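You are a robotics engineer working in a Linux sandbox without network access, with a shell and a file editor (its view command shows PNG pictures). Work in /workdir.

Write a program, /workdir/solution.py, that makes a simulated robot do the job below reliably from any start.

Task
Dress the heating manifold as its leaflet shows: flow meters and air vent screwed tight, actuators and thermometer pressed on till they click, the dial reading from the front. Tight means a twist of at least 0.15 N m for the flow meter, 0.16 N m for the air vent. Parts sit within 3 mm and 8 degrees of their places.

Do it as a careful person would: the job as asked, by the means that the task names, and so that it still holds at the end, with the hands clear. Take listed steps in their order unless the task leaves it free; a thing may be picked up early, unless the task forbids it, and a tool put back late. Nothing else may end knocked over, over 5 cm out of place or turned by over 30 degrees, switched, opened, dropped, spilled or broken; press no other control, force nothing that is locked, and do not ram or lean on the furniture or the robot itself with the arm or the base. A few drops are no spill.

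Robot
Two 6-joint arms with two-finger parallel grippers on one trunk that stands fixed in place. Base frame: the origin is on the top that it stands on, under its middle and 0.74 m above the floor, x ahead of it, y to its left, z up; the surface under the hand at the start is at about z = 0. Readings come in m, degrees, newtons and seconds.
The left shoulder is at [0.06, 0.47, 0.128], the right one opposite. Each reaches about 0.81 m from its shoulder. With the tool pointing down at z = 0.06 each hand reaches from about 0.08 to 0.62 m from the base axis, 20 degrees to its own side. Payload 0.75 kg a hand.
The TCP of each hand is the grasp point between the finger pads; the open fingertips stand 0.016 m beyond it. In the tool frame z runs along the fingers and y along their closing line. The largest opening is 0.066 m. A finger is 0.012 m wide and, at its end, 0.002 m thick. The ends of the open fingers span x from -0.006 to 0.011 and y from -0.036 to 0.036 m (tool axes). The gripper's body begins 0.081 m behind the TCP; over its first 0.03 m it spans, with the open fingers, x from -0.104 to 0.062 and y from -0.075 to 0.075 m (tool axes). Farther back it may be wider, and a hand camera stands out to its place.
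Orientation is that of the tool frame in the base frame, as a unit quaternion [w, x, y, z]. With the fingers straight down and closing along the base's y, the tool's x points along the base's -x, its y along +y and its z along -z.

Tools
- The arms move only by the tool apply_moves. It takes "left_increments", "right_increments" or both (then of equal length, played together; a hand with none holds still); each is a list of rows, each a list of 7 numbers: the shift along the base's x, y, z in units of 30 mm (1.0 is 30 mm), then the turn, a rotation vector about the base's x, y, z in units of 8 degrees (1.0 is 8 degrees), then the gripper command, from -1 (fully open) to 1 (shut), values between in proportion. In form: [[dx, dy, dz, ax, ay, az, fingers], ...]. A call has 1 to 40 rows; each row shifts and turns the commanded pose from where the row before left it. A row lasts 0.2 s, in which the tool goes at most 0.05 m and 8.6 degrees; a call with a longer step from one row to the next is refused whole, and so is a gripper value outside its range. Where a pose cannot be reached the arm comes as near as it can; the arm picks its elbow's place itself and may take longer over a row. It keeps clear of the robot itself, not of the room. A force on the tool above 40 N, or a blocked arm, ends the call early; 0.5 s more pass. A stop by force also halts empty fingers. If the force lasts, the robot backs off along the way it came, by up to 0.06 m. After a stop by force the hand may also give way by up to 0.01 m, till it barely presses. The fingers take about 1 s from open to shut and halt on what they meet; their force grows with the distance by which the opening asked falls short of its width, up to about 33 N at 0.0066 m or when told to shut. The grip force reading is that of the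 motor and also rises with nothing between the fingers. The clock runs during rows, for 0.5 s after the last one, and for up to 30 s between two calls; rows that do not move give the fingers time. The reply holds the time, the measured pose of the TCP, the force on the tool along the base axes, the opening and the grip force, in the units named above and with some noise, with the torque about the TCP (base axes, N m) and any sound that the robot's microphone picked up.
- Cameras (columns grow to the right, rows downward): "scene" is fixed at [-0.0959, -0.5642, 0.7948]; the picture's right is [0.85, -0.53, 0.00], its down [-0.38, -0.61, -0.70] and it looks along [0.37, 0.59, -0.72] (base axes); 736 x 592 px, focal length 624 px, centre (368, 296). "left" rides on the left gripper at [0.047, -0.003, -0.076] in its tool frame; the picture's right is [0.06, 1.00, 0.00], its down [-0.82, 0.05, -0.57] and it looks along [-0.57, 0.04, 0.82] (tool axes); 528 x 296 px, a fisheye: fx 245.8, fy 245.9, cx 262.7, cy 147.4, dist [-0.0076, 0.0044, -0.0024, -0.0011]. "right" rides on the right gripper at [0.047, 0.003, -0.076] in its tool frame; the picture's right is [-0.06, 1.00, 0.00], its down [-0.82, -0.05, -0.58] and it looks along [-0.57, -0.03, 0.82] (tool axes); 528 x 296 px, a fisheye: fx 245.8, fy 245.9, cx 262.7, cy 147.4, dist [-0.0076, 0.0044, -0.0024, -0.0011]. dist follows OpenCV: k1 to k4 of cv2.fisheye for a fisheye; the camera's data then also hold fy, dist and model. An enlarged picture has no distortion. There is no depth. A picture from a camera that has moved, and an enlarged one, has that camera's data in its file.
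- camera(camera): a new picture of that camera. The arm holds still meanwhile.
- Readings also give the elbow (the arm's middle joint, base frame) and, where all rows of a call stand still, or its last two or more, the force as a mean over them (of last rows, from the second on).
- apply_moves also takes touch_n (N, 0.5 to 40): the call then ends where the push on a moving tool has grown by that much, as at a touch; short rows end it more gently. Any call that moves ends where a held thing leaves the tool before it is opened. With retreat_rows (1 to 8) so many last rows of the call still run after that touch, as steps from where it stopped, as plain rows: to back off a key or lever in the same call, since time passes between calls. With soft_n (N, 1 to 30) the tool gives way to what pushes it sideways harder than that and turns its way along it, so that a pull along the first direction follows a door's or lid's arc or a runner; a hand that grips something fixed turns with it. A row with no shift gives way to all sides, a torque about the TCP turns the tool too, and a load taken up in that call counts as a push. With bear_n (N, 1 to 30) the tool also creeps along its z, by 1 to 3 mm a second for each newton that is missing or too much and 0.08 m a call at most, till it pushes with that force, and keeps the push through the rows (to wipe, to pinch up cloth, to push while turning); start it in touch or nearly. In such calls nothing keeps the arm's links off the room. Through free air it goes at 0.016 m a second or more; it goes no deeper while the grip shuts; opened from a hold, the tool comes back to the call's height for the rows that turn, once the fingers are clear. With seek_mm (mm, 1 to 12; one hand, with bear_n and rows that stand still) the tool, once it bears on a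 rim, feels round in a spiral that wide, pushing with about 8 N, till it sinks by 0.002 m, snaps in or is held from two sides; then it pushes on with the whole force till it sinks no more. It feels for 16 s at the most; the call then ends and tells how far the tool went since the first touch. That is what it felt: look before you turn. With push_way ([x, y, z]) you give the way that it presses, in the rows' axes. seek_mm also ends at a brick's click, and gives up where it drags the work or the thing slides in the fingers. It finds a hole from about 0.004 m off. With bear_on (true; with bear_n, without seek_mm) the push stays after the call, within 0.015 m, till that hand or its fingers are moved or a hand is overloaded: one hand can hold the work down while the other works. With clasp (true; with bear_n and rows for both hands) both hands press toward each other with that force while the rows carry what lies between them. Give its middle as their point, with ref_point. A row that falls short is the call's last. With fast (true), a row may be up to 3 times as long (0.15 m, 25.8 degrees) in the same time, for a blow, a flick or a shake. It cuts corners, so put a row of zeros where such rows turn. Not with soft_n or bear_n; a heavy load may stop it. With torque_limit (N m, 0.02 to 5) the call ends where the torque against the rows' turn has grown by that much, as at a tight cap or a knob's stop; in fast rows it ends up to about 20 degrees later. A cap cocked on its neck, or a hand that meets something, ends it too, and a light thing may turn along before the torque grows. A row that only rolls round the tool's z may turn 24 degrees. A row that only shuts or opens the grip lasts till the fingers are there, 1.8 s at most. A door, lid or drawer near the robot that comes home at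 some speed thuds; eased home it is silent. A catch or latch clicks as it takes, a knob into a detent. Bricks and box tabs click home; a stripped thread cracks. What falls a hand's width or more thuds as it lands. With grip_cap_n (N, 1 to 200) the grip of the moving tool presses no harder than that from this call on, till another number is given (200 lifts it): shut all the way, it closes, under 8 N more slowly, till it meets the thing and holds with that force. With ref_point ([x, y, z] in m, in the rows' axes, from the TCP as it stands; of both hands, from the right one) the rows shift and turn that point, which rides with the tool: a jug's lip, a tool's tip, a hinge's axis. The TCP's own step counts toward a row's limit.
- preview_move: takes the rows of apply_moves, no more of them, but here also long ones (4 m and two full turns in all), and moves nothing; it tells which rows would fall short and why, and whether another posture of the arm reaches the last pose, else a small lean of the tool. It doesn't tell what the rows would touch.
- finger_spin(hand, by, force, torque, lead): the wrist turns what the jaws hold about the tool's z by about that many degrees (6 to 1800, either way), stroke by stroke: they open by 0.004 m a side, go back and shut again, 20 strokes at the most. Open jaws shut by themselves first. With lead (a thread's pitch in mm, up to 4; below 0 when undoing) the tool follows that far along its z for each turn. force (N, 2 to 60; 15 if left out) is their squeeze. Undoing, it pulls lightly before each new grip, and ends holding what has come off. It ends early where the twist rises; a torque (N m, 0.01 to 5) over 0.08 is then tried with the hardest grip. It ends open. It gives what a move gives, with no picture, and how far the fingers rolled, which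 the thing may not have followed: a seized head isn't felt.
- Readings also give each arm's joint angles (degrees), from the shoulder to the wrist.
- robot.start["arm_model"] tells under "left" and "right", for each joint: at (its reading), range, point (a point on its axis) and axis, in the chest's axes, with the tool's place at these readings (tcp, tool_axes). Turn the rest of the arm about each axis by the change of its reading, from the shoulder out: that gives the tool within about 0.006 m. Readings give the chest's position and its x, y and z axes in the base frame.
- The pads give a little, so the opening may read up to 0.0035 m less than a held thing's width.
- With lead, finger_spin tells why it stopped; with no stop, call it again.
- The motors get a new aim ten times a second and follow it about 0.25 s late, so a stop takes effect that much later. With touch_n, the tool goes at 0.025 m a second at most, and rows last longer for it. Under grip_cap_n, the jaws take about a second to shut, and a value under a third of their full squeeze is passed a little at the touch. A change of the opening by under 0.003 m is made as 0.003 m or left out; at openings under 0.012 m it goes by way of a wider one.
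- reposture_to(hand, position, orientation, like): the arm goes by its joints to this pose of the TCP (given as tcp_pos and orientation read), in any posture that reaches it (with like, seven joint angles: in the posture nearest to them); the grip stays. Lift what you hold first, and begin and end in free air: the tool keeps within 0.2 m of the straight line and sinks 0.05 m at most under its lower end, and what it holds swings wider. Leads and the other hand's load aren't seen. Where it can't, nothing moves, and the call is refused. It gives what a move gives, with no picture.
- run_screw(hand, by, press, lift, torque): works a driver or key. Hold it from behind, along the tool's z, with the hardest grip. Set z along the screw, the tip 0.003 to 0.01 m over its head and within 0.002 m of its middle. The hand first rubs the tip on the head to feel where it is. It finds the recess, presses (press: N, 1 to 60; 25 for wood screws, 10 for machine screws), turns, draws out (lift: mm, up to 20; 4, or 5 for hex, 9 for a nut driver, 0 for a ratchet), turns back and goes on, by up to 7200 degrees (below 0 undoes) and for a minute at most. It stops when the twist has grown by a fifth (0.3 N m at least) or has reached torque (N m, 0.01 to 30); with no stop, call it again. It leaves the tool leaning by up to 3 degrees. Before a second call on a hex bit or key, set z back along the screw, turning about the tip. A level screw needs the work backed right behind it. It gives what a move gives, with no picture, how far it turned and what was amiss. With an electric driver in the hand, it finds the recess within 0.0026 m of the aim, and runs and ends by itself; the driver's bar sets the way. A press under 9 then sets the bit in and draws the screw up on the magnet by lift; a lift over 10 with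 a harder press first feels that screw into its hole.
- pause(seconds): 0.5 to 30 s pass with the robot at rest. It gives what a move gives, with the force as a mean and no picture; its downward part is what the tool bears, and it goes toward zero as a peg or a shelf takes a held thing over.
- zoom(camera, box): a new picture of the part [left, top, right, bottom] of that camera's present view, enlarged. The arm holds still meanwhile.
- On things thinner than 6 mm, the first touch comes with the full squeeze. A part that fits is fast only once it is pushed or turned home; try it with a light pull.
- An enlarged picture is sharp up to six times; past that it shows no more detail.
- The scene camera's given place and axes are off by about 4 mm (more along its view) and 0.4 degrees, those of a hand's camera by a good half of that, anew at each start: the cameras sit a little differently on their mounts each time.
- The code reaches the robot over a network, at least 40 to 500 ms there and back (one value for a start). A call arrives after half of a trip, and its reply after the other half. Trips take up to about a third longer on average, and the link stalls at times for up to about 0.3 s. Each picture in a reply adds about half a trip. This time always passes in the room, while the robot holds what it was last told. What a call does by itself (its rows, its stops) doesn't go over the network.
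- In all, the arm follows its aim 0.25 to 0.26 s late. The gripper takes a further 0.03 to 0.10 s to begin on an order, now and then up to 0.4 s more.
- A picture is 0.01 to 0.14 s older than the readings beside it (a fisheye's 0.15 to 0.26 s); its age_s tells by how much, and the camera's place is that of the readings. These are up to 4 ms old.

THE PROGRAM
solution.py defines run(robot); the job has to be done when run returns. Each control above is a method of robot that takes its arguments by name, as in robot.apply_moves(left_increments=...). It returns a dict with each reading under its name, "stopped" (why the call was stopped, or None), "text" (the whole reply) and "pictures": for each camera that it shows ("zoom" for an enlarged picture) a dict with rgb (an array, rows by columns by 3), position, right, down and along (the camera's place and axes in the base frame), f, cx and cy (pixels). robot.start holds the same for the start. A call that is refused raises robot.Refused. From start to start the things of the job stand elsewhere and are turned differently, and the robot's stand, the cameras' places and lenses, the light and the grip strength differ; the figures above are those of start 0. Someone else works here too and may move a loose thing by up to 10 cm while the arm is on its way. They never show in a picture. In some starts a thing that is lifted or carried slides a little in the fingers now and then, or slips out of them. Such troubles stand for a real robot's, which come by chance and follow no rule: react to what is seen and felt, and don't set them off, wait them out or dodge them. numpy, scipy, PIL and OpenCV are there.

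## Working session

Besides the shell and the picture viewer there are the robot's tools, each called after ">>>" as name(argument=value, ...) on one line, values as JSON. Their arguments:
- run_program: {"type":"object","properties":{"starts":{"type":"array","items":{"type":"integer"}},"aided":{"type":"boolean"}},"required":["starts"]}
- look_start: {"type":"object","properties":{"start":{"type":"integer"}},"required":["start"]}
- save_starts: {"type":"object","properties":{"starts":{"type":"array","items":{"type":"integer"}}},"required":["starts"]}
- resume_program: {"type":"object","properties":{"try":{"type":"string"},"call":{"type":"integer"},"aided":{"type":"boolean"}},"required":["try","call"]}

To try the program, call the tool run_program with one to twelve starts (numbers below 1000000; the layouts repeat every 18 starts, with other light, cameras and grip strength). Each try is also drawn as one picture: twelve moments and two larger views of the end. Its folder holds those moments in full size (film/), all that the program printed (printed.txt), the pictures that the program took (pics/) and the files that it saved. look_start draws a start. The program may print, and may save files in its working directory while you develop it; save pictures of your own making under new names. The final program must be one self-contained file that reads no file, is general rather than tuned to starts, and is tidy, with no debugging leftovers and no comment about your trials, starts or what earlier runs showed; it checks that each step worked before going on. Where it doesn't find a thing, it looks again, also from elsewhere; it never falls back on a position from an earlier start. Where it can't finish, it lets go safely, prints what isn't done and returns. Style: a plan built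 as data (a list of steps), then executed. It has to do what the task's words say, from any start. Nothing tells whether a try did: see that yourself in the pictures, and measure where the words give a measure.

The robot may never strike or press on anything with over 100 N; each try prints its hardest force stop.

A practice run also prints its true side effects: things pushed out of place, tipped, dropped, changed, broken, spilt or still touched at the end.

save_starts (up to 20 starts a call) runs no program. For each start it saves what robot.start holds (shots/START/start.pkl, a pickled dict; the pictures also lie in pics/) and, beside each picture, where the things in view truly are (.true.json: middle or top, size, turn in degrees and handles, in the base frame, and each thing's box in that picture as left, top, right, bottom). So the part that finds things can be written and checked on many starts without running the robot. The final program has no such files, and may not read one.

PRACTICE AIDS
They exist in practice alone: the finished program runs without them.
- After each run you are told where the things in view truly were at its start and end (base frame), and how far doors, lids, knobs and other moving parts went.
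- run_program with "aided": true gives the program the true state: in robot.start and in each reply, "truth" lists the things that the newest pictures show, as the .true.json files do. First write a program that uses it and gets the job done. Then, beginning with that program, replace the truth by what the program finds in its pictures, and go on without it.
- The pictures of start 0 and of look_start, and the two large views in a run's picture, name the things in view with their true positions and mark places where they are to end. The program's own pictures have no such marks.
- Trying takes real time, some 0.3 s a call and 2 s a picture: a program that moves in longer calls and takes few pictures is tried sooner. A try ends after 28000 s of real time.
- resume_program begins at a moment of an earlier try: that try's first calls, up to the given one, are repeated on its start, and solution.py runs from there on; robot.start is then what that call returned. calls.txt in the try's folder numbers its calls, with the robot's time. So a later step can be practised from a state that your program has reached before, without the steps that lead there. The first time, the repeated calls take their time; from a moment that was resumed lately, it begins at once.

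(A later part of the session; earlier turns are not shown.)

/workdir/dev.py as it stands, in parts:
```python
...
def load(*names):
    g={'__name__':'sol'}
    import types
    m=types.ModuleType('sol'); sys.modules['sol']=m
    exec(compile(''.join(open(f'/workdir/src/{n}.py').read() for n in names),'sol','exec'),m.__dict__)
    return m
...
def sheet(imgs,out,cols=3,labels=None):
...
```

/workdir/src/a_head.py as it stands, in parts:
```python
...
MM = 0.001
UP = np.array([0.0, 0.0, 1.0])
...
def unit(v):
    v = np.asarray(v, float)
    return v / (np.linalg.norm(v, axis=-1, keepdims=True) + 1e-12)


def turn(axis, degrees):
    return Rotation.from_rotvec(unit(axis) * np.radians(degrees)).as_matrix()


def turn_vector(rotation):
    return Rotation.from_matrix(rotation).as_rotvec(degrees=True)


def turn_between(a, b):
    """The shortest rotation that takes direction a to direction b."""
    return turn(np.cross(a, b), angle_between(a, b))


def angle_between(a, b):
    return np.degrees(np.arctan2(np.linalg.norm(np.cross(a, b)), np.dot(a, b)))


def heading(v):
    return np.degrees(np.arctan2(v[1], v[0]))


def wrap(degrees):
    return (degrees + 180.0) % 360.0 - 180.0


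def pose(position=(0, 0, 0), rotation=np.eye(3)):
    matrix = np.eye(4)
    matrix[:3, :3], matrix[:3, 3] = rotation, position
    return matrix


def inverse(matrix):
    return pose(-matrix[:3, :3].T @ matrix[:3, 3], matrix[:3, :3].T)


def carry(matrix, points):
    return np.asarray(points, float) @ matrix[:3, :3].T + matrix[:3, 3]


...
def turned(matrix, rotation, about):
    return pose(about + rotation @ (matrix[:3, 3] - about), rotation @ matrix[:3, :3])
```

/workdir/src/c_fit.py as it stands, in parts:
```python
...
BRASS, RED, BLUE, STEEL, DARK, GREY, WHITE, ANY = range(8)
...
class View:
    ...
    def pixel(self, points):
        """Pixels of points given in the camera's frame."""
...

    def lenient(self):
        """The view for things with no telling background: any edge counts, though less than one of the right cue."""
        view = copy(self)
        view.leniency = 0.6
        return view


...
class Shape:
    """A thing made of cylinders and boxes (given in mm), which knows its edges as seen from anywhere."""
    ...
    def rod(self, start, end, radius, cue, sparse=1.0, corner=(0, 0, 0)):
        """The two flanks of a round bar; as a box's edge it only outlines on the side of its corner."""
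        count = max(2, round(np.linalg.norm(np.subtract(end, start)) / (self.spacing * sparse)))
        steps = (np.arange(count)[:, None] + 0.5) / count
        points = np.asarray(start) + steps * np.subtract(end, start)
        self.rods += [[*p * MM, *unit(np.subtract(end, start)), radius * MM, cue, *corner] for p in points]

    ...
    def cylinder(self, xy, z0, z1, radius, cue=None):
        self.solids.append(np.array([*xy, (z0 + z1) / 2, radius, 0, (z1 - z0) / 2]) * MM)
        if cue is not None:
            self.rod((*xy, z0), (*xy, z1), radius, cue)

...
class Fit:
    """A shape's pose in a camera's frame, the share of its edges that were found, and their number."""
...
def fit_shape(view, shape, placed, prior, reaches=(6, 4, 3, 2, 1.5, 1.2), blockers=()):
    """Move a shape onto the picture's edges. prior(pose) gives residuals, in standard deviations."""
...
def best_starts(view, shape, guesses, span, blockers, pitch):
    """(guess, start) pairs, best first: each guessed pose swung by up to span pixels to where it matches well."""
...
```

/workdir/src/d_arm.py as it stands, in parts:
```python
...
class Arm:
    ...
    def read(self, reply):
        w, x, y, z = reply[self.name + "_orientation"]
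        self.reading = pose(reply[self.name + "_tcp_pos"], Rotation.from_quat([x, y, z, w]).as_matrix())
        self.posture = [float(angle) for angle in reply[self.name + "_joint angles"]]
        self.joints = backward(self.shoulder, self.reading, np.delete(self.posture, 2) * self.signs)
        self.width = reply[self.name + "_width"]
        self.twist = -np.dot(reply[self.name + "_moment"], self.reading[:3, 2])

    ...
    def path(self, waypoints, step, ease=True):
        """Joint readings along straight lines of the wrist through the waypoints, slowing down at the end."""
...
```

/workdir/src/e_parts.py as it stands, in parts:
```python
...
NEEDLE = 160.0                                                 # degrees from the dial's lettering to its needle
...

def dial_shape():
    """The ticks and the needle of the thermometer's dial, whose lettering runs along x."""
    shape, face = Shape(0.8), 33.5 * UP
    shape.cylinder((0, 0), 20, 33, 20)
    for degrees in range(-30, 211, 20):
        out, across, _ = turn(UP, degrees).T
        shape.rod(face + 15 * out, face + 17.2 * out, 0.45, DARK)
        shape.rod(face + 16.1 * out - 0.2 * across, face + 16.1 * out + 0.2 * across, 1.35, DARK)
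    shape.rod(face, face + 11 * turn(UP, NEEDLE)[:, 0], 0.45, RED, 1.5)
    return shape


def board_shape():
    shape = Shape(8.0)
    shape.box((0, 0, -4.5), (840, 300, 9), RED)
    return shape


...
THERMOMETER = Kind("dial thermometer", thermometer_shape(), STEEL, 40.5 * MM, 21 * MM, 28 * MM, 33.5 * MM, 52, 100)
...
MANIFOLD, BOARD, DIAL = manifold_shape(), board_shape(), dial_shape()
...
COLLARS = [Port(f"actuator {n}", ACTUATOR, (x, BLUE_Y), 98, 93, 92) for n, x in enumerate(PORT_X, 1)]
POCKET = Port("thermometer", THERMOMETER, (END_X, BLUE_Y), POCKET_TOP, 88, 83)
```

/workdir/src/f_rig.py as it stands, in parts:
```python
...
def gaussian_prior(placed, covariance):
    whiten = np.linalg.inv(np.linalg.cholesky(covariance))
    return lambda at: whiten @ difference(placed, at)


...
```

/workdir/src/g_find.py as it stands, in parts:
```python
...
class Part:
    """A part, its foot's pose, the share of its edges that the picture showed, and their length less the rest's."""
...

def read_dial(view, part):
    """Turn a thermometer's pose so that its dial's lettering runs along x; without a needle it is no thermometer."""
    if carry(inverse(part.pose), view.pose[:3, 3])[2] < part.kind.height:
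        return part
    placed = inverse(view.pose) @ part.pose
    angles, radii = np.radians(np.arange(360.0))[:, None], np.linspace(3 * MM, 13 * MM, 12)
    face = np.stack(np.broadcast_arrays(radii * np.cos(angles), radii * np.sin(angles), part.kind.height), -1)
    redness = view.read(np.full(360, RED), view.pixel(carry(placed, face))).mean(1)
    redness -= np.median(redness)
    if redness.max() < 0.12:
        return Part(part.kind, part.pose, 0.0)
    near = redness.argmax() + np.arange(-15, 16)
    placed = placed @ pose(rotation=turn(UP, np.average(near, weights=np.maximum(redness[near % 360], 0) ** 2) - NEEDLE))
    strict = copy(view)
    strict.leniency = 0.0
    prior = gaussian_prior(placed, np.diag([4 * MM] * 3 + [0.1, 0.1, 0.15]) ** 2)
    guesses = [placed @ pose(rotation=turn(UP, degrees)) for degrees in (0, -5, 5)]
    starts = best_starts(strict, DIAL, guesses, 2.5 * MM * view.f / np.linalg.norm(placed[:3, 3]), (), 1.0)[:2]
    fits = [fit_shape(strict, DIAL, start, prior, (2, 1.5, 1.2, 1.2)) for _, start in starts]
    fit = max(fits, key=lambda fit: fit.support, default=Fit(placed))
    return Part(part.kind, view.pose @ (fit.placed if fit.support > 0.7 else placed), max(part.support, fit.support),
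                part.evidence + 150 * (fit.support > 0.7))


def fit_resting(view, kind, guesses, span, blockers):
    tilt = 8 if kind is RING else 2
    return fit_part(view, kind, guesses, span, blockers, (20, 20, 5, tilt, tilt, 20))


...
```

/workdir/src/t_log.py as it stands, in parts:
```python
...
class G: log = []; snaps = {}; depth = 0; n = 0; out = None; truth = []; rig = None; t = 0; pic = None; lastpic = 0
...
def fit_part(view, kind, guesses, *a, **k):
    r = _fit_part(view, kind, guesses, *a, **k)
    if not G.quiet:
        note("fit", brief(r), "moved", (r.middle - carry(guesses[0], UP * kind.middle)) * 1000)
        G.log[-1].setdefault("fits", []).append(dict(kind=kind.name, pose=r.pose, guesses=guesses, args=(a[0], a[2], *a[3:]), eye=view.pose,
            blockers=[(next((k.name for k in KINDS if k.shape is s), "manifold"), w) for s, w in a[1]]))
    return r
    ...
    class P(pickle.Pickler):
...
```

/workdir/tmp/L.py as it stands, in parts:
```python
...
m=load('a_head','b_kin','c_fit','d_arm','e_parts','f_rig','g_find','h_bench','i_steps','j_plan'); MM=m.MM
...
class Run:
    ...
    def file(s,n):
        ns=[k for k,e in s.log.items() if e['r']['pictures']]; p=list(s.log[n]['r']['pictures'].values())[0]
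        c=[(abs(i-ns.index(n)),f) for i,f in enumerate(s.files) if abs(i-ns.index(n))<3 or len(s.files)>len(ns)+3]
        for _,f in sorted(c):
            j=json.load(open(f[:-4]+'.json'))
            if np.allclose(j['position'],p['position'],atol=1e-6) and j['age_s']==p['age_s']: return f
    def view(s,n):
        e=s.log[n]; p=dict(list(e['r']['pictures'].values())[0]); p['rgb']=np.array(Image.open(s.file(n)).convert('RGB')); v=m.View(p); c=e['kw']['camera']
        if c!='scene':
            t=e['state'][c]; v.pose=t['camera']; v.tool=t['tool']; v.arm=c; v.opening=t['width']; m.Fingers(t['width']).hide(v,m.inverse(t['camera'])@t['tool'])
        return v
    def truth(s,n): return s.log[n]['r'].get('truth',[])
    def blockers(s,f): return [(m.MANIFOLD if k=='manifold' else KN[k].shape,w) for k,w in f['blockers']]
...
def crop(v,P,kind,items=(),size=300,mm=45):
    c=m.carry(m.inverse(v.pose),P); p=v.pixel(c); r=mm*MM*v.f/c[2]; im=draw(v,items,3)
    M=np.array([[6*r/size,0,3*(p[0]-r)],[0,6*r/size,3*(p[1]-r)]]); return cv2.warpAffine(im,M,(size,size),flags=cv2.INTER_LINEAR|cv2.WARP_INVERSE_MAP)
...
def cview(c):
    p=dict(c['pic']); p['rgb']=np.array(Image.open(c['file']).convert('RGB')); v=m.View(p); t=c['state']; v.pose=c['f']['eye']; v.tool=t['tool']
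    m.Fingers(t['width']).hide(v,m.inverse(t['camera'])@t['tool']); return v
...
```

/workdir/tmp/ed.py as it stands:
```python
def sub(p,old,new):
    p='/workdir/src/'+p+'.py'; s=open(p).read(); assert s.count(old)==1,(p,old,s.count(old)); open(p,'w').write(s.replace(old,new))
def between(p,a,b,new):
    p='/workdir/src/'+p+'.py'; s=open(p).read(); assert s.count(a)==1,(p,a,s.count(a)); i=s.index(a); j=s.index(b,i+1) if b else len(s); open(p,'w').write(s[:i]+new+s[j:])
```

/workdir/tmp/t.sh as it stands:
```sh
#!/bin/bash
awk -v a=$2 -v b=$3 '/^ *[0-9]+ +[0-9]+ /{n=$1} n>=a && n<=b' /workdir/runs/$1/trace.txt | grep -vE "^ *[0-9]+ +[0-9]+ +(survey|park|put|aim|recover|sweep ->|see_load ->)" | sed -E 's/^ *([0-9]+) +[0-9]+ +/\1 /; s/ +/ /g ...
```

```bash
cd /workdir/tmp && cat > q1.py <<'EOF'
from L import *
ims=[];lab=[]
for d,n in [('029_start53',511),('029_start53',543),('029_start53',579),('029_start51',536),('029_start51',551),('029_start51',567)]:
    R=Run(d); v=R.view(n); f=R.log[n]['fits'][-1]; v.pose=f['eye']; P=m.inverse(f['eye'])@f['pose']
    ims.append(crop(v,m.carry(f['pose'],m.UP*.025),None,[(m.THERMOMETER.shape,P,[]),(m.DIAL,P,[])],430,36)); lab.append(f'{d[-2:]} {n}')
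    print(d,n,[t for t in R.truth(n) if 'thermo' in t['name']], np.round(f['pose'][:3,2]*57.3,1))
sheet(ims,'/workdir/tmp/o.png',3,lab)
EOF
python3 q1.py
```

```text
029_start53 511 [{'name': 'dial thermometer', 'centre': [0.28, -0.125, 0.141], 'size': [0.041, 0.041, 0.034], 'yaw': -89.0, 'tilt': 5, 'foot_top_z': [0.121, 0.16]}] [-2.3 -1.6 57.2]
029_start53 543 [{'name': 'dial thermometer', 'centre': [0.278, -0.124, 0.143], 'size': [0.041, 0.041, 0.034], 'yaw': -90.0, 'tilt': 7, 'foot_top_z': [0.123, 0.163]}] [ 0.1  0.4 57.3]
029_start53 579 [{'name': 'dial thermometer', 'centre': [0.28, -0.122, 0.14], 'size': [0.041, 0.041, 0.034], 'yaw': -88.0, 'tilt': 2, 'foot_top_z': [0.122, 0.158]}] [ 1.1 -2.1 57.3]
029_start51 536 [{'name': 'dial thermometer', 'centre': [0.264, -0.137, 0.141], 'size': [0.041, 0.041, 0.034], 'yaw': -91.0, 'tilt': 6, 'foot_top_z': [0.121, 0.161]}] [-3.2 -0.4 57.2]
029_start51 551 [{'name': 'dial thermometer', 'centre': [0.262, -0.135, 0.144], 'size': [0.041, 0.041, 0.034], 'yaw': -91.0, 'tilt': 8, 'foot_top_z': [0.124, 0.163]}] [-0.7  2.9 57.2]
029_start51 567 [{'name': 'dial thermometer', 'centre': [0.262, -0.134, 0.144], 'size': [0.041, 0.041, 0.034], 'yaw': -91.0, 'tilt': 3, 'foot_top_z': [0.125, 0.162]}] [ 0.7  1.1 57.3]
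```

View /workdir/tmp/o.png

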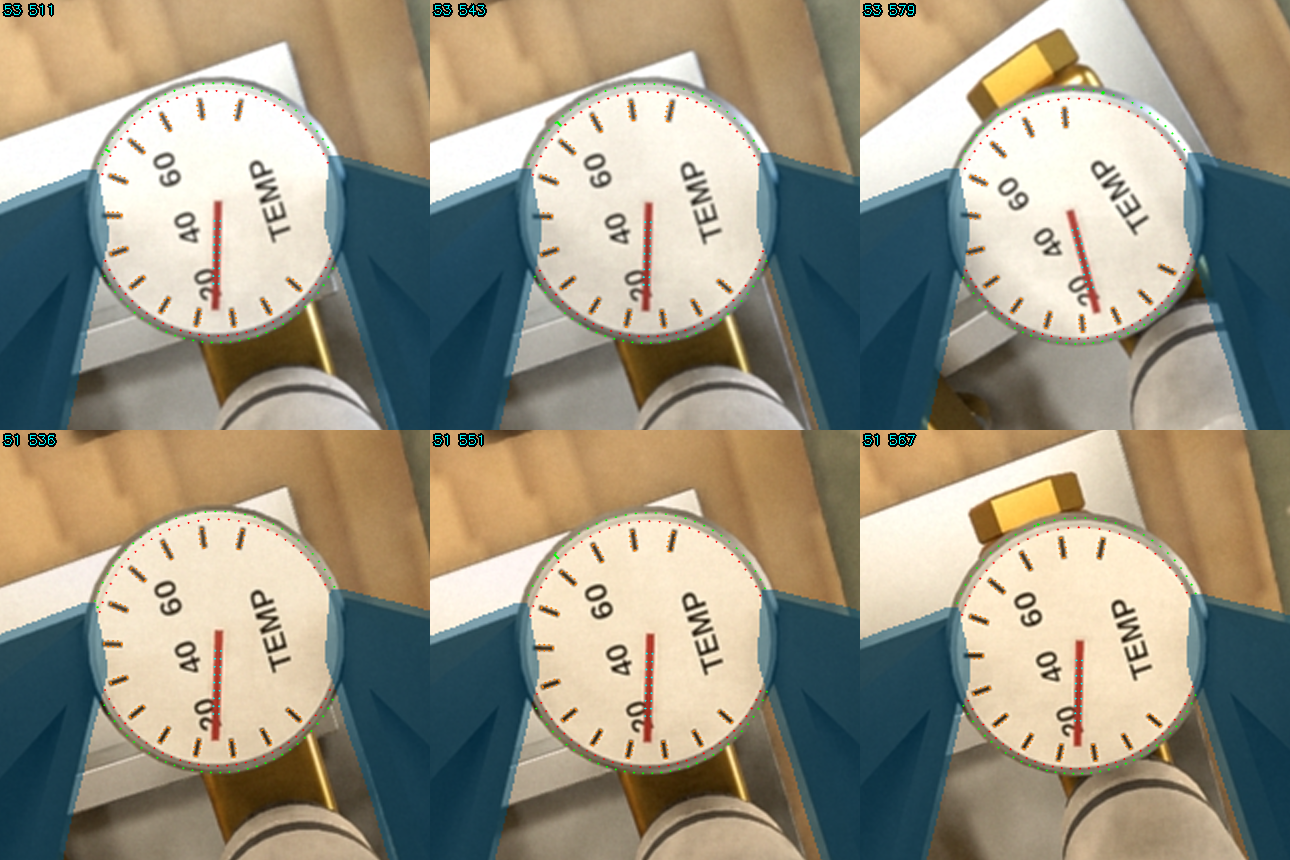

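```bash
cd /workdir/tmp && cat > q2.py <<'EOF'
from L import *
from copy import copy
C=[]
for d in sorted(glob.glob('/workdir/runs/02[89]_start*')):
    d=os.path.basename(d); R=Run(d); k=0
    for n,e in R.log.items():
        for f in e.get('fits',[]):
            if 'thermo' in f['kind'] and 'guesses' in f and f['pose'][2,3]>0.07 and k<6:
                T=[t for t in R.truth(n) if 'thermo' in t['name']]
                if not T: continue
                k+=1; p=dict(list(e['r']['pictures'].values())[0]); c=e['kw']['camera']
                C.append(dict(run=d,n=n,pic=p,file=R.file(n),state=e['state'][c],f=f,true=T[0],kind=f['kind'],M=e['manifold'],Mt=[t for t in R.truth(n) if t['name']=='heating manifold']))
pickle.dump(C,open('tcases.pkl','wb')); print(len(C))
EOF
python3 q2.py; cat > q3.py <<'EOF'
from L import *
from copy import copy
C=pickle.load(open('tcases.pkl','rb'))
def refit(v,P,sd,shape=None):
    placed=m.inverse(v.pose)@P
    prior=m.gaussian_prior(placed,np.diag([4*MM]*3+[sd,sd,0.15])**2)
    f=m.fit_shape(v,shape or m.DIAL,placed,prior,(2,1.5,1.2,1.2,1.2)); return v.pose@f.placed,f
if __name__=='__main__':
  for c in C:
    v=cview(c); P=c['f']['pose']; T=c['state']['tool']; sight=m.unit(v.pose[:3,3]-m.carry(P,m.UP*.0335)); y=T[:3,1]
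    out=[]
    for d in (0,-7,7):
        Q,f=refit(v,m.turned(P,m.turn(y,d),m.carry(P,m.UP*.0335)),0.5)
        a=m.turn_vector(m.turn_between(m.UP,Q[:3,2])); out.append(f'({a@T[:3,0]:4.1f} {a@y:4.1f})')
    a=m.turn_vector(m.turn_between(m.UP,P[:3,2])); cov=np.linalg.inv(f.information)
    print(c['run'][-2:],c['n'],f"z {P[2,3]*1000:.0f} off-face {m.angle_between(sight,P[:3,2]):.0f} true {c['true']['tilt']} est ({a@T[:3,0]:4.1f} {a@y:4.1f}) wide",*out,f'sd {np.sqrt(np.diag(cov)[3:5].max())*57:.1f}')
EOF
python3 q3.py
```

```text
78
20 559 z 132 off-face 20 true 1 est ( 0.5  0.2) wide ( 0.3 -0.2) ( 0.2 -0.8) ( 0.4  0.4) sd 1.7
20 561 z 125 off-face 20 true 0 est ( 0.1  0.3) wide (-0.0 -0.1) (-0.1 -0.8) ( 0.0  0.5) sd 1.7
20 581 z 126 off-face 19 true 1 est ( 0.4 -0.8) wide ( 0.2 -1.2) ( 0.0 -1.9) ( 0.3 -0.6) sd 1.8
20 602 z 126 off-face 19 true 1 est ( 0.2 -0.3) wide (-0.0 -0.7) (-0.1 -1.4) ( 0.1 -0.1) sd 1.9
20 643 z 137 off-face 12 true 1 est ( 0.1  0.7) wide ( 0.2  0.3) ( 0.1 -0.7) ( 0.4  1.1) sd 2.5
20 645 z 125 off-face 11 true 1 est (-0.1 -0.5) wide ( 0.1 -0.4) (-0.0 -1.3) ( 0.2  0.4) sd 2.5
21 476 z 137 off-face 53 true 2 est (-0.3 -1.2) wide (-0.3 -1.3) (-0.3 -1.4) (-0.3 -1.0) sd 0.8
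21 478 z 128 off-face 53 true 2 est (-0.5 -0.2) wide (-0.4 -0.2) (-0.6 -0.3) (-0.4  0.0) sd 0.9
21 496 z 124 off-face 52 true 1 est ( 0.1 -1.1) wide ( 0.0 -1.1) (-0.4 -1.0) ( 0.1 -0.9) sd 0.9
21 516 z 126 off-face 51 true 2 est (-0.5 -1.1) wide (-0.9 -1.1) (-0.9 -1.2) (-0.9 -0.8) sd 0.9
21 556 z 137 off-face 70 true 2 est ( 1.4 -0.5) wide ( 1.3 -0.5) ( 1.6 -0.3) ( 1.1 -0.3) sd 0.8
21 558 z 124 off-face 68 true 1 est ( 0.1 -1.5) wide (-0.1  0.0) (-0.5 -0.5) ( 0.5  1.3) sd 1.2
23 411 z 125 off-face 29 true 0 est (-0.4  0.4) wide (-0.4 -0.0) (-0.5 -0.6) (-0.3  0.6) sd 1.1
23 419 z 93 off-face 23 true 0 est (-0.2  1.1) wide (-0.0  0.5) ( 0.1 -0.6) (-0.1  1.5) sd 1.7
24 596 z 123 off-face 27 true 1 est ( 0.4 -0.5) wide ( 0.5 -0.9) ( 0.5 -1.5) ( 0.4 -0.4) sd 1.3
24 618 z 128 off-face 28 true 1 est (-0.2  1.4) wide (-0.1  1.1) (-0.0  0.6) (-0.2  1.6) sd 1.2
24 640 z 126 off-face 29 true 1 est ( 0.0  0.1) wide ( 0.1 -0.3) ( 0.1 -0.8) (-0.0  0.2) sd 1.2
27 427 z 125 off-face 29 true 0 est (-0.1  0.5) wide (-0.1  0.2) (-0.0 -0.0) (-0.1  0.6) sd 1.5
27 440 z 94 off-face 23 true 0 est (-1.4  0.3) wide (-0.7  0.1) (-0.7 -0.6) (-0.8  0.9) sd 2.3
28 534 z 124 off-face 28 true 0 est ( 0.2  0.1) wide ( 0.3 -0.3) ( 0.3 -0.9) ( 0.2  0.3) sd 1.1
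28 553 z 92 off-face 22 true 0 est (-0.3  0.6) wide (-0.3 -0.2) (-0.2 -1.2) (-0.3  0.9) sd 1.7
30 474 z 126 off-face 28 true 1 est ( 0.4  0.3) wide ( 0.3 -0.1) ( 0.4 -0.8) ( 0.3  0.4) sd 1.1
30 492 z 126 off-face 28 true 1 est (-0.1 -0.3) wide (-0.0 -0.7) ( 0.0 -1.3) (-0.1 -0.1) sd 1.1
30 507 z 125 off-face 28 true 1 est (-0.1 -0.6) wide (-0.1 -1.0) ( 0.0 -1.6) (-0.1 -0.5) sd 1.1
30 547 z 126 off-face 19 true 1 est ( 0.1 -1.0) wide ( 0.2 -1.0) ( 0.4 -1.6) (-0.1 -0.2) sd 1.7
30 565 z 92 off-face 12 true 0 est (-0.3  0.4) wide (-0.0  0.4) ( 0.3 -1.0) (-0.3  1.5) sd 2.7
31 472 z 126 off-face 20 true 0 est (-0.0 -0.2) wide ( 0.1 -0.5) ( 0.2 -1.1) (-0.1  0.2) sd 1.7
31 491 z 125 off-face 20 true 1 est (-0.4 -0.4) wide (-0.2 -0.7) ( 0.0 -1.3) (-0.3 -0.0) sd 1.7
31 512 z 92 off-face 14 true 0 est (-0.6  0.6) wide (-0.2  0.5) ( 0.0 -0.7) (-0.5  1.5) sd 2.7
33 474 z 122 off-face 8 true 10 est (-6.3 -1.9) wide (-9.2 -2.2) (-9.6 -4.1) (-9.1 -0.1) sd 2.5
33 476 z 123 off-face 11 true 3 est (-2.8  0.5) wide (-3.6  0.0) (-4.0 -1.8) (-3.3  2.0) sd 2.4
33 483 z 93 off-face 14 true 0 est (-0.5 -0.6) wide (-0.5 -0.9) (-1.0 -2.6) ( 0.1  1.3) sd 3.0
34 533 z 125 off-face 62 true 0 est (-1.1 -0.9) wide (-2.9 -5.2) (-2.7 -8.2) (-1.7  5.0) sd 1.7
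34 553 z 124 off-face 59 true 2 est ( 0.1 -3.3) wide ( 1.0 -1.7) (-2.1 -7.2) (-0.8  4.0) sd 1.9
34 570 z 128 off-face 57 true 2 est ( 0.6 -1.9) wide ( 0.7 -1.7) ( 0.6 -2.1) ( 0.7 -1.3) sd 0.7
34 612 z 126 off-face 62 true 2 est (-1.7 -0.4) wide (-1.6 -0.4) (-1.6 -0.4) (-1.9  0.4) sd 0.7
34 614 z 124 off-face 62 true 0 est (-0.1  0.1) wide (-0.1  0.1) (-0.1  0.1) (-0.3  0.8) sd 0.7
34 631 z 126 off-face 62 true 1 est ( 0.3 -0.0) wide ( 0.3  0.1) ( 0.2  0.2) ( 0.1  0.6) sd 0.7
35 512 z 124 off-face 0 true 4 est ( 1.4 -2.9) wide ( 2.3  0.7) ( 2.7 -1.5) ( 1.7  3.5) sd 2.8
35 530 z 93 off-face 7 true 0 est (-0.5 -0.1) wide (-0.4  0.0) (-0.3 -2.5) (-0.3  3.4) sd 4.6
36 501 z 137 off-face 29 true 1 est ( 0.5 -0.1) wide ( 0.3 -0.6) ( 0.3 -1.1) ( 0.4 -0.0) sd 1.2
36 503 z 128 off-face 29 true 1 est ( 0.2 -0.1) wide ( 0.1 -0.5) ( 0.1 -1.1) ( 0.2 -0.0) sd 1.2
36 525 z 93 off-face 23 true 0 est (-0.1  1.1) wide (-0.2  0.5) (-0.2 -0.5) (-0.1  1.4) sd 1.8
38 446 z 135 off-face 44 true 1 est ( 1.2 -0.4) wide ( 1.1 -0.6) ( 0.7 -1.2) ( 1.2 -0.3) sd 0.9
38 448 z 127 off-face 44 true 0 est ( 0.3 -0.2) wide ( 0.2 -0.5) (-0.1 -1.0) ( 0.4 -0.1) sd 0.9
38 464 z 93 off-face 38 true 0 est (-0.4  0.2) wide (-0.5 -0.1) (-0.6 -0.5) (-0.4  0.3) sd 1.1
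39 472 z 124 off-face 44 true 1 est ( 0.3 -0.4) wide ( 0.2 -0.7) ( 0.2 -1.1) ( 0.3 -0.3) sd 0.9
39 490 z 124 off-face 43 true 2 est ( 0.1 -1.4) wide (-0.1 -1.5) (-0.4 -2.1) ( 0.1 -1.2) sd 0.9
39 498 z 92 off-face 36 true 0 est ( 0.2  0.2) wide ( 0.1 -0.2) ( 0.1 -0.8) ( 0.1  0.4) sd 1.3
42 525 z 128 off-face 30 true 0 est (-0.1  0.5) wide (-0.2  0.1) (-0.3 -0.4) (-0.2  0.6) sd 1.2
42 535 z 93 off-face 23 true 0 est (-0.0  0.5) wide (-0.2  0.0) (-0.3 -0.8) (-0.1  0.8) sd 1.8
43 462 z 124 off-face 53 true 1 est (-0.1  0.4) wide (-0.0  0.1) ( 0.0 -0.1) (-0.1  0.4) sd 0.9
43 472 z 92 off-face 45 true 0 est (-0.2 -0.2) wide (-0.1 -0.6) (-0.0 -0.8) (-0.2 -0.1) sd 1.2
46 480 z 124 off-face 29 true 0 est ( 0.4  0.6) wide ( 0.3  0.3) ( 0.2 -0.3) ( 0.4  0.8) sd 1.1
46 490 z 92 off-face 22 true 1 est (-0.7  0.6) wide (-0.3  0.5) (-0.4 -0.6) (-0.2  1.5) sd 1.6
47 415 z 122 off-face 22 true 1 est ( 0.3  1.0) wide ( 0.5  0.2) ( 0.5 -0.9) ( 0.5  1.2) sd 1.5
47 417 z 124 off-face 21 true 1 est ( 0.1 -0.2) wide ( 0.3 -0.9) ( 0.3 -1.9) ( 0.2  0.1) sd 1.5
47 427 z 93 off-face 15 true 0 est (-0.2  0.6) wide ( 0.2  0.2) ( 0.4 -1.9) ( 0.1  1.8) sd 2.3
48 488 z 127 off-face 30 true 1 est ( 0.4  0.9) wide ( 0.4  0.5) ( 0.3 -0.0) ( 0.4  1.0) sd 1.1
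48 498 z 92 off-face 24 true 0 est (-0.0  1.1) wide ( 0.0  0.5) (-0.1 -0.4) ( 0.1  1.4) sd 1.7
49 478 z 124 off-face 18 true 1 est (-0.1 -0.6) wide ( 0.1 -0.8) ( 0.3 -1.5) (-0.2  0.0) sd 1.8
49 488 z 92 off-face 12 true 0 est (-0.6  0.0) wide (-0.1  0.2) ( 0.0 -1.4) (-0.3  1.3) sd 2.7
51 536 z 124 off-face 2 true 6 est ( 2.7 -1.3) wide ( 4.3  1.3) ( 4.6 -0.4) ( 3.8  3.8) sd 2.9
51 551 z 126 off-face 6 true 8 est ( 1.3  2.6) wide ( 1.4  5.8) ( 1.8  4.2) ( 1.0  7.6) sd 2.4
51 565 z 128 off-face 11 true 9 est (-0.7  5.8) wide (-1.2  7.9) (-0.9  6.6) (-1.6  8.9) sd 1.9
51 567 z 127 off-face 12 true 3 est (-0.4  1.2) wide (-0.7  2.1) (-0.4  0.9) (-1.0  3.3) sd 1.9
51 577 z 93 off-face 6 true 0 est (-0.6  0.2) wide (-0.6  0.1) (-0.0 -3.1) (-1.3  2.6) sd 3.6
52 534 z 124 off-face 61 true 1 est (-0.9 -0.6) wide (-0.2 -1.5) (-1.1 -5.1) (-2.0  9.8) sd 1.3
52 544 z 100 off-face 61 true 1 est ( 0.3 -1.0) wide ( 0.3 -0.9) ( 0.3 -0.9) ( 0.2 -0.3) sd 0.9
52 548 z 100 off-face 54 true 1 est ( 0.2 -0.9) wide ( 0.2 -0.9) ( 0.3 -1.2) ( 0.2 -0.5) sd 1.0
52 559 z 100 off-face 30 true 1 est ( 1.1 -0.6) wide ( 1.3 -0.7) ( 1.3 -1.1) ( 1.2 -0.3) sd 1.2
52 572 z 100 off-face 32 true 1 est ( 0.4  1.3) wide ( 0.5  1.3) ( 0.6  0.7) ( 0.4  1.8) sd 1.3
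52 585 z 93 off-face 31 true 0 est ( 0.4  0.4) wide ( 0.4  0.2) ( 0.3 -0.4) ( 0.5  0.8) sd 1.4
53 511 z 124 off-face 2 true 5 est ( 1.7 -2.1) wide ( 3.0  1.8) ( 3.3 -0.4) ( 2.5  4.1) sd 3.1
53 526 z 125 off-face 3 true 6 est ( 0.8  0.5) wide ( 1.3  4.0) ( 1.7  1.7) ( 0.8  7.0) sd 3.1
53 543 z 125 off-face 3 true 7 est (-0.0  0.4) wide (-0.5  4.7) (-0.1  2.5) (-1.0  6.8) sd 2.8
53 579 z 123 off-face 11 true 2 est (-1.9 -1.2) wide (-2.3 -0.5) (-2.3 -2.4) (-2.2  1.2) sd 2.4
53 589 z 93 off-face 6 true 0 est (-0.9  0.6) wide (-0.5  0.6) (-0.8 -3.8) (-0.0  4.8) sd 4.2
```

```bash
cd /workdir/tmp && cat > q4.py <<'EOF'
from L import *
from q3 import C
def refit(v,P,t,sd):
    placed=m.inverse(v.pose)@P
    prior=m.gaussian_prior(placed,np.diag([t*MM]*3+[sd,sd,0.15])**2)
    f=m.fit_shape(v,m.DIAL,placed,prior,(2,1.5,1.2,1.2)); return v.pose@f.placed,f
E=[]
for c in C:
    v=cview(c); P=c['f']['pose']; T=c['state']['tool']; sight=m.unit(v.pose[:3,3]-m.carry(P,m.UP*.0335)); y=T[:3,1]
    row=[m.angle_between(P[:3,2],m.UP)]; sup=[]
    for t,sd in ((4,.1),(8,.2),(15,.3),(30,.6)):
        Q,f=refit(v,P,t,sd); row.append(m.angle_between(Q[:3,2],m.UP)); sup.append(f.support)
    off=m.angle_between(sight,P[:3,2]); E.append([off,c['true']['tilt'],*row])
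    if max(abs(np.array(row)-c['true']['tilt']))>1.6: print(c['run'][-2:],c['n'],f"off {off:.0f} true {c['true']['tilt']}",np.array(row),np.round(sup,2),f.count)
E=np.array(E)
for a,b in ((0,15),(15,50),(50,90)):
    k=(E[:,0]>=a)&(E[:,0]<b); print(a,b,k.sum(),np.sqrt(((E[k,2:]-E[k,1:2])**2).mean(0)).round(2).tolist())
EOF
python3 q4.py
```

```text
33 474 off 8 true 10 [ 7.2  9.7 10.9 11.2 11.3] [1. 1. 1. 1.] 145
34 533 off 62 true 0 [1.6 4.8 5.2 5.5 5.2] [0.4 0.4 0.4 0.4] 99
51 536 off 2 true 6 [3.2 4.3 5.1 5.5 5.7] [0.9 1.  1.  1. ] 146
51 551 off 6 true 8 [3.  5.4 6.5 7.  7.3] [1. 1. 1. 1.] 146
51 565 off 11 true 9 [5.8 7.5 8.2 8.5 8.6] [1. 1. 1. 1.] 141
51 567 off 12 true 3 [1.3 2.  2.4 2.5 2.6] [1. 1. 1. 1.] 141
52 534 off 61 true 1 [1.2 1.4 1.9 2.7 3. ] [0.2 0.3 0.3 0.3] 94
53 511 off 2 true 5 [2.8 3.  4.1 4.6 4.9] [1. 1. 1. 1.] 146
53 526 off 3 true 6 [1.1 3.3 4.8 5.9 6.7] [1. 1. 1. 1.] 145
53 543 off 3 true 7 [0.4 3.5 5.5 6.4 6.9] [1. 1. 1. 1.] 144
0 15 20 [2.57, 1.48, 0.87, 0.66, 0.61]
15 50 42 [0.6, 0.42, 0.39, 0.39, 0.39]
50 90 16 [0.73, 1.34, 1.45, 1.55, 1.51]
```

```bash
cd /workdir/tmp && cat > e3.py <<'EOF'
from ed import *
between('e_parts','def dial_shape():','def board_shape():','''def dial_shape():
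    """The ticks and the needle on the thermometer's face, whose lettering runs along x."""
    shape = Shape(0.8)
    shape.cylinder((0, 0), -13.5, -0.5, 20)
    for degrees in range(-30, 211, 20):
        out, across, _ = turn(UP, degrees).T
        shape.rod(15 * out, 17.2 * out, 0.45, DARK)
        shape.rod(16.1 * out - 0.2 * across, 16.1 * out + 0.2 * across, 1.35, DARK)
    shape.rod(np.zeros(3), 11 * turn(UP, NEEDLE)[:, 0], 0.45, RED, 1.5)
    return shape


''')
between('g_find','def read_dial(','def fit_resting(','''def read_dial(view, part):
    """Turn a thermometer's pose so that its dial's lettering runs along x; without a needle it is no thermometer."""
    face = inverse(view.pose) @ part.pose @ pose(UP * part.kind.height)
    if inverse(face)[2, 3] < 0:
        return part
    spokes = np.array([np.outer(np.linspace(3, 13, 12) * MM, turn(UP, degrees)[:, 0]) for degrees in range(360)])
    redness = view.read(np.full(360, RED), view.pixel(carry(face, spokes))).mean(1)
    redness -= np.median(redness)
    if redness.max() < 0.12:
        return Part(part.kind, part.pose, 0.0)
    near = redness.argmax() + np.arange(-15, 16)
    face = face @ pose(rotation=turn(UP, np.average(near, weights=np.maximum(redness[near % 360], 0) ** 2) - NEEDLE))
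    strict = view.lenient(0)
    prior = gaussian_prior(face, np.diag([4 * MM] * 3 + [0.35, 0.35, 0.15]) ** 2)
    guesses = [face @ pose(rotation=turn(UP, degrees)) for degrees in (0, -5, 5)]
    starts = best_starts(strict, DIAL, guesses, 2.5 * MM * view.f / np.linalg.norm(face[:3, 3]), (), 1.0)[:2]
    fits = [fit_shape(strict, DIAL, start, prior, (2, 1.5, 1.2, 1.2)) for _, start in starts]
    fit = max(fits, key=lambda fit: fit.support, default=Fit(face))
    foot = view.pose @ (fit.placed if fit.support > 0.7 else face) @ pose(-UP * part.kind.height)
    return Part(part.kind, foot, max(part.support, fit.support), part.evidence + 150 * (fit.support > 0.7))


''')
sub('c_fit','''    def lenient(self):
''','''    def lenient(self, leniency=0.6):
''')
sub('c_fit','view.leniency = 0.6','view.leniency = leniency')
EOF
python3 e3.py; cat > q5.py <<'EOF'
from L import *
import sys
from multiprocessing import Pool
def one(d):
    R=Run(d); k=0; out=[]
    for n,e in R.log.items():
        for f in e.get('fits',[]):
            T=[t for t in R.truth(n) if 'thermo' in t['name']]
            if 'thermo' in f['kind'] and 'guesses' in f and T and k<7:
                k+=1; v=R.view(n); v.pose=f['eye']; held=f['pose'][2,3]>0.07
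                p=m.fit_part(v.lenient() if held else v,m.THERMOMETER,f['guesses'],f['args'][0],R.blockers(f),*f['args'][1:])
                c=lambda P:(m.carry(P,m.UP*.01675)-T[0]['centre'])*1000
                out.append((held,T[0]['tilt'],m.angle_between(f['pose'][:3,2],m.UP),p.tilt,c(f['pose']),c(p.pose),m.wrap(m.heading(f['pose'][:3,0])-T[0]['yaw']),m.wrap(m.heading(p.pose[:3,0])-T[0]['yaw']),d[-2:],n))
    return out
if __name__=='__main__':
    E=[x for o in Pool(2).map(one,[os.path.basename(d) for d in sorted(glob.glob('/workdir/runs/02[89]_start*'))]) for x in o]
    for h in (0,1):
        S=[x for x in E if x[0]==h]; print(h,len(S),'tilt rms old/new',*[np.sqrt(np.mean([(x[k]-x[1])**2 for x in S])).round(2) for k in (2,3)],'yaw',*[np.sqrt(np.mean([x[k]**2 for x in S])).round(2) for k in (6,7)])
    for x in E:
        if abs(x[3]-x[1])>1.7 or abs(x[7])>2.5: print(x[8],x[9],x[0],'true',x[1],f'{x[2]:.1f} {x[3]:.1f}',x[4],x[5],f'{x[6]:.1f} {x[7]:.1f}')
EOF
OMP_NUM_THREADS=1 python3 q5.py; n=$(grep "===== set in the thermometer" ../runs/029_start52/trace.txt | awk '{print $1}'); ./t.sh 029_start52 $((n+1)) 999
```

```text
0 34 tilt rms old/new 0.67 0.73 yaw 1.35 0.76
1 69 tilt rms old/new 1.49 0.67 yaw 2.23 2.22
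20 635 False true 0 0.8 2.3 [-7.8 -3.3  0.1] [-8.2 -3.6  0.3] -0.3 -0.3
33 483 True true 0 0.8 1.9 [3.3 0.4 1. ] [3.1 0.7 1.4] 0.1 0.2
34 533 True true 0 1.6 1.6 [-1.2 -6.2 -0.3] [-1.2 -6.2 -0.3] 10.8 10.8
34 553 True true 2 3.3 3.3 [-2.2 -7.2 -0.3] [-2.2 -7.2 -0.3] 9.5 9.5
52 534 True true 1 1.2 1.2 [-1.4 -6.7  0.5] [-1.4 -6.7  0.5] 11.2 11.2
53 501 False true 51 51.6 50.0 [-0.7  2.4  0.8] [-1.   2.4  0.4] 3.5 2.6
525 observe -> 
 <thermometer [280.5 -294.1 30.2] tilt 49 sup 0.94 ev 382 err [-4.6 -2.6 0.8] tt 51 dyaw -0.4>
525 plan_move -> right lean 32 to [438.9 -76.3 97. ]/0 port
525 take (right, <thermometer [280.5 -294.1 30.2] tilt 49 sup 0.94 ev 382 err [-4.6 -2.6 0.8] tt 51 dyaw -0.4>, [1.2 2. 39.1]/148)
528 fit <thermometer [280.2 -294.5 29. ] tilt 50 sup 0.96 ev 314 err [-5. -3.1 -0.2] tt 51 dyaw -0.6> moved [-0.3 -0.4 -1.1]
531 shut_on -> 39.0 [280.9 -287.9 37.9]/160
534 fit <thermometer [438.5 -75.9 151.8] tilt 1 sup 0.76 ev 98 err [-1.4 -6.7 0.5] tt 1 dyaw 11.2> moved [1.1 -0.1 -1.8]
534 learn -> sup 0.69 n 131 err [-2.5 -5. 0. ] -1.2
538 sink -> False off [1.4 0.1 2.9] F [3.3 2.7 6.7]
541 sink -> True off [2.1 0.9 1.3] F [3.9 5.7 6. ]
543 sink -> True off [1.4 1.3 1.7] F [1.9 0.1 4.5]
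543 lower -> True
544 fit <thermometer [437.2 -76. 128.5] tilt 1 sup 0.90 ev 268 err [-3.6 -7. 1.2] tt 1 dyaw -0.6> moved [-1.8 0.1 1.3]
544 learn -> sup 0.79 n 38 err [-2.8 -5.1 0. ] -1.2
544 entered -> True foot [-0. 0.4 3.4]
548 learn -> sup 0.68 n 68 err [-2.9 -5. 0. ] -1.3
548 fit <thermometer [437.8 -76.1 128.3] tilt 1 sup 0.94 ev 300 err [-3. -7.1 1. ] tt 1 dyaw -0.6> moved [0.2 0.1 7.4]
548 see_mounted -> thermometer 7.423 above seat, spin 121.7
548 ===== done real 102 s cpu 14 s
548 ===== press home the thermometer
548 adjust 
551 learn -> sup 0.84 n 113 err [-2.4 -4.9 0. ] -1.1
554 shut_on -> 39.5 [440.6 -74. 136.7]/172
559 learn -> sup 0.71 n 86 err [-1.9 -4.6 0. ] -1.0
559 fit <thermometer [439.5 -74.9 128. ] tilt 1 sup 0.99 ev 283 err [-1.4 -6.1 0.8] tt 1 dyaw -0.3> moved [0.1 0.4 7.9]
559 see_mounted -> thermometer 7.877 above seat, spin 61.7
559 adjust 
562 learn -> sup 0.77 n 120 err [-1.8 -4.6 0. ] -1.0
567 shut_on -> 39.0 [441.2 -73.7 136.3]/172
572 learn -> sup 0.82 n 85 err [-1.6 -4.3 0. ] -0.9
572 fit <thermometer [440.1 -75.1 127.9] tilt 1 sup 0.99 ev 296 err [-1.2 -6.1 0.7] tt 1 dyaw -0.3> moved [0.5 -0.3 7.9]
572 see_mounted -> thermometer 7.949 above seat, spin 1.6
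572 adjust 
575 learn -> sup 0.78 n 124 err [-1.5 -4.4 0. ] -1.0
578 shut_on -> 39.3 [440.6 -74.2 135.2]/172
581 !! heard: snap
581 push_home -> True off [-0.4 -0.2 -8.1] F [6.4 6.8 19.2]
585 learn -> sup 0.77 n 102 err [-1.5 -4.6 0. ] -1.0
585 fit <thermometer [439.6 -75.3 121. ] tilt 1 sup 1.00 ev 330 err [-1.4 -6.4 0.7] tt 0 dyaw -0.6> moved [0.3 0.4 0.3]
585 see_mounted -> thermometer 0.296 above seat, spin -0.6
585 ===== done real 89 s cpu 7 s
585 ===== let go
586 ===== done real 2 s cpu 0 s
586 ===== draw the hands clear
587 ===== done real 5 s cpu 0 s
```

```bash
cd /workdir/tmp && python3 - <<'EOF'
from ed import *
sub('e_parts','POCKET_TOP, 88, 83)','POCKET_TOP, 90.5, 83)')
EOF
./t.sh 029_start48 335 380 190; echo; ./t.sh 029_start51 366 415 190
```

```text
336 learn -> sup 0.86 n 512 err [2.6 -0.9 0. ] -0.3
336 fit <ring [281.5 -0.3 100.6] tilt 1 sup 0.93 ev 202 err [2.5 -0.3 0.1] tt 0> moved [-0.2 0.2 0.4]
336 see_mounted -> ring 2 0.398 above seat, spin -178.7
336 ===== done real 85 s cpu 9 s
336 ===== set in the ring 1
336 inspect (<ring [219. 419.6 16.8] tilt 23 sup 0.73 ev 120 err [3. -2.6 2.3] tt 22>)
339 observe -> 
 <actuator [383.5 277. 36.1] tilt 0 sup 0.92 ev 406 err [-1.5 2. 0.1] tt 0>
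 <actuator [382.8 372.7 30.3] tilt 91 sup 0.87 ev 286 err [-0.2 0.7 0.3] tt 90>
 <ring [217. 423.8 14.2] tilt 20 sup 0.74 ev 150 err [1. 1.6 -0.3] tt 22>
339 plan_move -> left lean 16 to [281.9 59.3 92. ]/0 port
339 take (left, <ring [217. 423.8 14.2] tilt 20 sup 0.74 ev 150 err [1. 1.6 -0.3] tt 22>, [-5.3 -3.1 17.8]/164)
342 fit <ring [216.4 423.3 14. ] tilt 19 sup 0.60 ev 60 err [0.4 1.1 -0.5] tt 22> moved [-0.5 -0.5 -0.2]
347 SETBACK in shut_on the fingers shut to 32 mm, which is not on the ring
350 inspect (<ring [217. 423.8 14.2] tilt 20 sup 0.74 ev 150 err [1. 1.6 -0.3] tt 22>)
353 observe -> 
 <actuator [381.8 372.6 30.3] tilt 91 sup 0.85 ev 270 err [-1.2 0.6 0.3] tt 90>
 <ring [215.7 423.7 14. ] tilt 19 sup 0.74 ev 150 err [0.7 1.6 -0.4] tt 22>
353 plan_move -> left lean 16 to [281.9 59.3 92. ]/0 port
353 take (left, <ring [215.7 423.7 14. ] tilt 19 sup 0.74 ev 150 err [0.7 1.6 -0.4] tt 22>, [-5.3 -3.1 17.8]/164)
356 fit <ring [216. 423.5 14. ] tilt 19 sup 0.62 ev 78 err [1. 1.3 -0.4] tt 22> moved [0.3 -0.3 0. ]
359 !! left hand out of reach, approached as far as the arm can: row 4 (row 4: the arm would meet the robot's body; short by 0.003 m and 0.0 degrees)
360 SETBACK in take the left arm was stopped: out of reach
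361 inspect (<ring [215.7 423.7 14. ] tilt 19 sup 0.74 ev 150 err [0.7 1.6 -0.4] tt 22>)
364 observe -> 
 <ring [215.1 424.1 13.9] tilt 18 sup 0.69 ev 120 err [0.1 1.9 -0.6] tt 22>
364 plan_move -> left lean 16 to [281.9 59.3 92. ]/0 port
364 take (left, <ring [215.1 424.1 13.9] tilt 18 sup 0.69 ev 120 err [0.1 1.9 -0.6] tt 22>, [-5.3 -3.1 17.8]/164)
367 fit <ring [216. 423. 14.1] tilt 19 sup 0.63 ev 81 err [1. 0.8 -0.3] tt 22> moved [0.9 -1.1 0.2]
372 shut_on -> 36.9 [219.2 421.6 28.8]/170
375 fit <ring [281.9 62.1 124.8] tilt 1 sup 0.77 ev 150 err [1.9 -0.9 0.3] tt 2> moved [-0.3 2.9 0.4]
375 learn -> sup 0.87 n 424 err [2.5 -1.1 0. ] -0.3
379 sink -> True off [-0.3 -0.1 1.9] F [1.2 -1.7 4.2]
380 sink -> True off [-0.2 0.5 2.3] F [2. -4.1 5.3]
380 lower -> True

369 learn -> sup 0.86 n 546 err [4.2 -1.1 0. ] -0.5
369 fit <ring [270.6 -10.2 100.8] tilt 1 sup 0.96 ev 215 err [4.6 -0.2 0.3] tt 0> moved [0.2 0.7 0.6]
369 see_mounted -> ring 2 0.617 above seat, spin 15.9
369 ===== done real 76 s cpu 8 s
369 ===== set in the ring 1
369 inspect (<ring [181.2 343.3 19.9] tilt 17 sup 0.82 ev 156 err [10.4 -9.7 7.4] tt 15>)
372 observe -> 
 <actuator [382.8 185.3 36.4] tilt 0 sup 0.91 ev 403 err [7.8 -2.7 0.4] tt 0>
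 <actuator [384.8 260.7 36.4] tilt 0 sup 0.91 ev 401 err [8.8 -2.3 0.4] tt 0>
 <ring [178.2 352.9 15.4] tilt 15 sup 0.67 ev 93 err [7.4 -0.1 3. ] tt 15>
372 plan_move -> left lean 16 to [271.9 49. 92. ]/0 port
372 take (left, <ring [178.2 352.9 15.4] tilt 15 sup 0.67 ev 93 err [7.4 -0.1 3. ] tt 15>, [-5.3 3.1 17.8]/164)
375 fit <ring [178.4 353. 14.9] tilt 15 sup 0.73 ev 141 err [7.6 0. 2.4] tt 15> moved [0.2 0.1 -0.5]
377 !! left hand out of reach, approached as far as the arm can: row 3 (row 3: the arm would meet the robot's body; short by 0.006 m and 0.0 degrees)
378 SETBACK in take the left arm was stopped: out of reach
379 inspect (<ring [178.2 352.9 15.4] tilt 15 sup 0.67 ev 93 err [7.4 -0.1 3. ] tt 15>)
382 observe -> 
 <ring [178.2 352.4 14.9] tilt 14 sup 0.75 ev 144 err [7.3 -0.6 2.4] tt 15>
382 plan_move -> left lean 8 to [271.9 49. 92. ]/0 port
382 take (left, <ring [178.2 352.4 14.9] tilt 14 sup 0.75 ev 144 err [7.3 -0.6 2.4] tt 15>, [-3.4 3.4 18.1]/172)
385 fit <ring [178.2 353.1 14.9] tilt 16 sup 0.76 ev 162 err [7.3 0.1 2.5] tt 15> moved [-0. 0.7 0.1]
387 !! left hand out of reach, approached as far as the arm can: row 2 (row 2: the arm would meet the robot's body; short by 0.005 m and 0.0 degrees)
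388 SETBACK in take the left arm was stopped: out of reach
389 inspect (<ring [178.2 352.4 14.9] tilt 14 sup 0.75 ev 144 err [7.3 -0.6 2.4] tt 15>)
392 observe -> 
 <ring [178.5 352.1 14.7] tilt 14 sup 0.80 ev 186 err [7.7 -0.9 2.2] tt 15>
392 plan_move -> left lean 24 to [271.9 49. 92. ]/0 port
392 take (left, <ring [178.5 352.1 14.7] tilt 14 sup 0.80 ev 186 err [7.7 -0.9 2.2] tt 15>, [-7. 1.9 17.2]/156)
395 fit <ring [178.9 353. 14.4] tilt 15 sup 0.79 ev 180 err [8.1 -0. 1.9] tt 15> moved [0.4 0.8 -0.3]
398 !! left hand out of reach, approached as far as the arm can: row 1 (row 1: the arm would meet the robot's body; short by 0.008 m and 1.0 degrees)
399 SETBACK in take the left arm was stopped: out of reach
400 inspect (<ring [178.5 352.1 14.7] tilt 14 sup 0.80 ev 186 err [7.7 -0.9 2.2] tt 15>)
403 observe -> 
 <ring [181.1 353.1 15.5] tilt 14 sup 0.75 ev 126 err [10.2 0.1 3.1] tt 15>
403 plan_move -> left lean 16 to [271.9 49. 92. ]/0 port
403 take (left, <ring [181.1 353.1 15.5] tilt 14 sup 0.75 ev 126 err [10.2 0.1 3.1] tt 15>, [-1.6 5.9 17.8]/164)
406 fit <ring [178.3 352.6 14.5] tilt 15 sup 0.70 ev 126 err [7.5 -0.4 2. ] tt 15> moved [-2.7 -0.5 -1. ]
411 shut_on -> 37.8 [179.5 347.5 24.1]/166
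414 fit <ring [271.6 50.9 117.5] tilt 2 sup 0.90 ev 209 err [4.6 -1.1 0. ] tt 1> moved [0.2 0.5 -4.3]
414 learn -> sup 0.86 n 378 err [4.2 -1.3 0. ] -0.6
```

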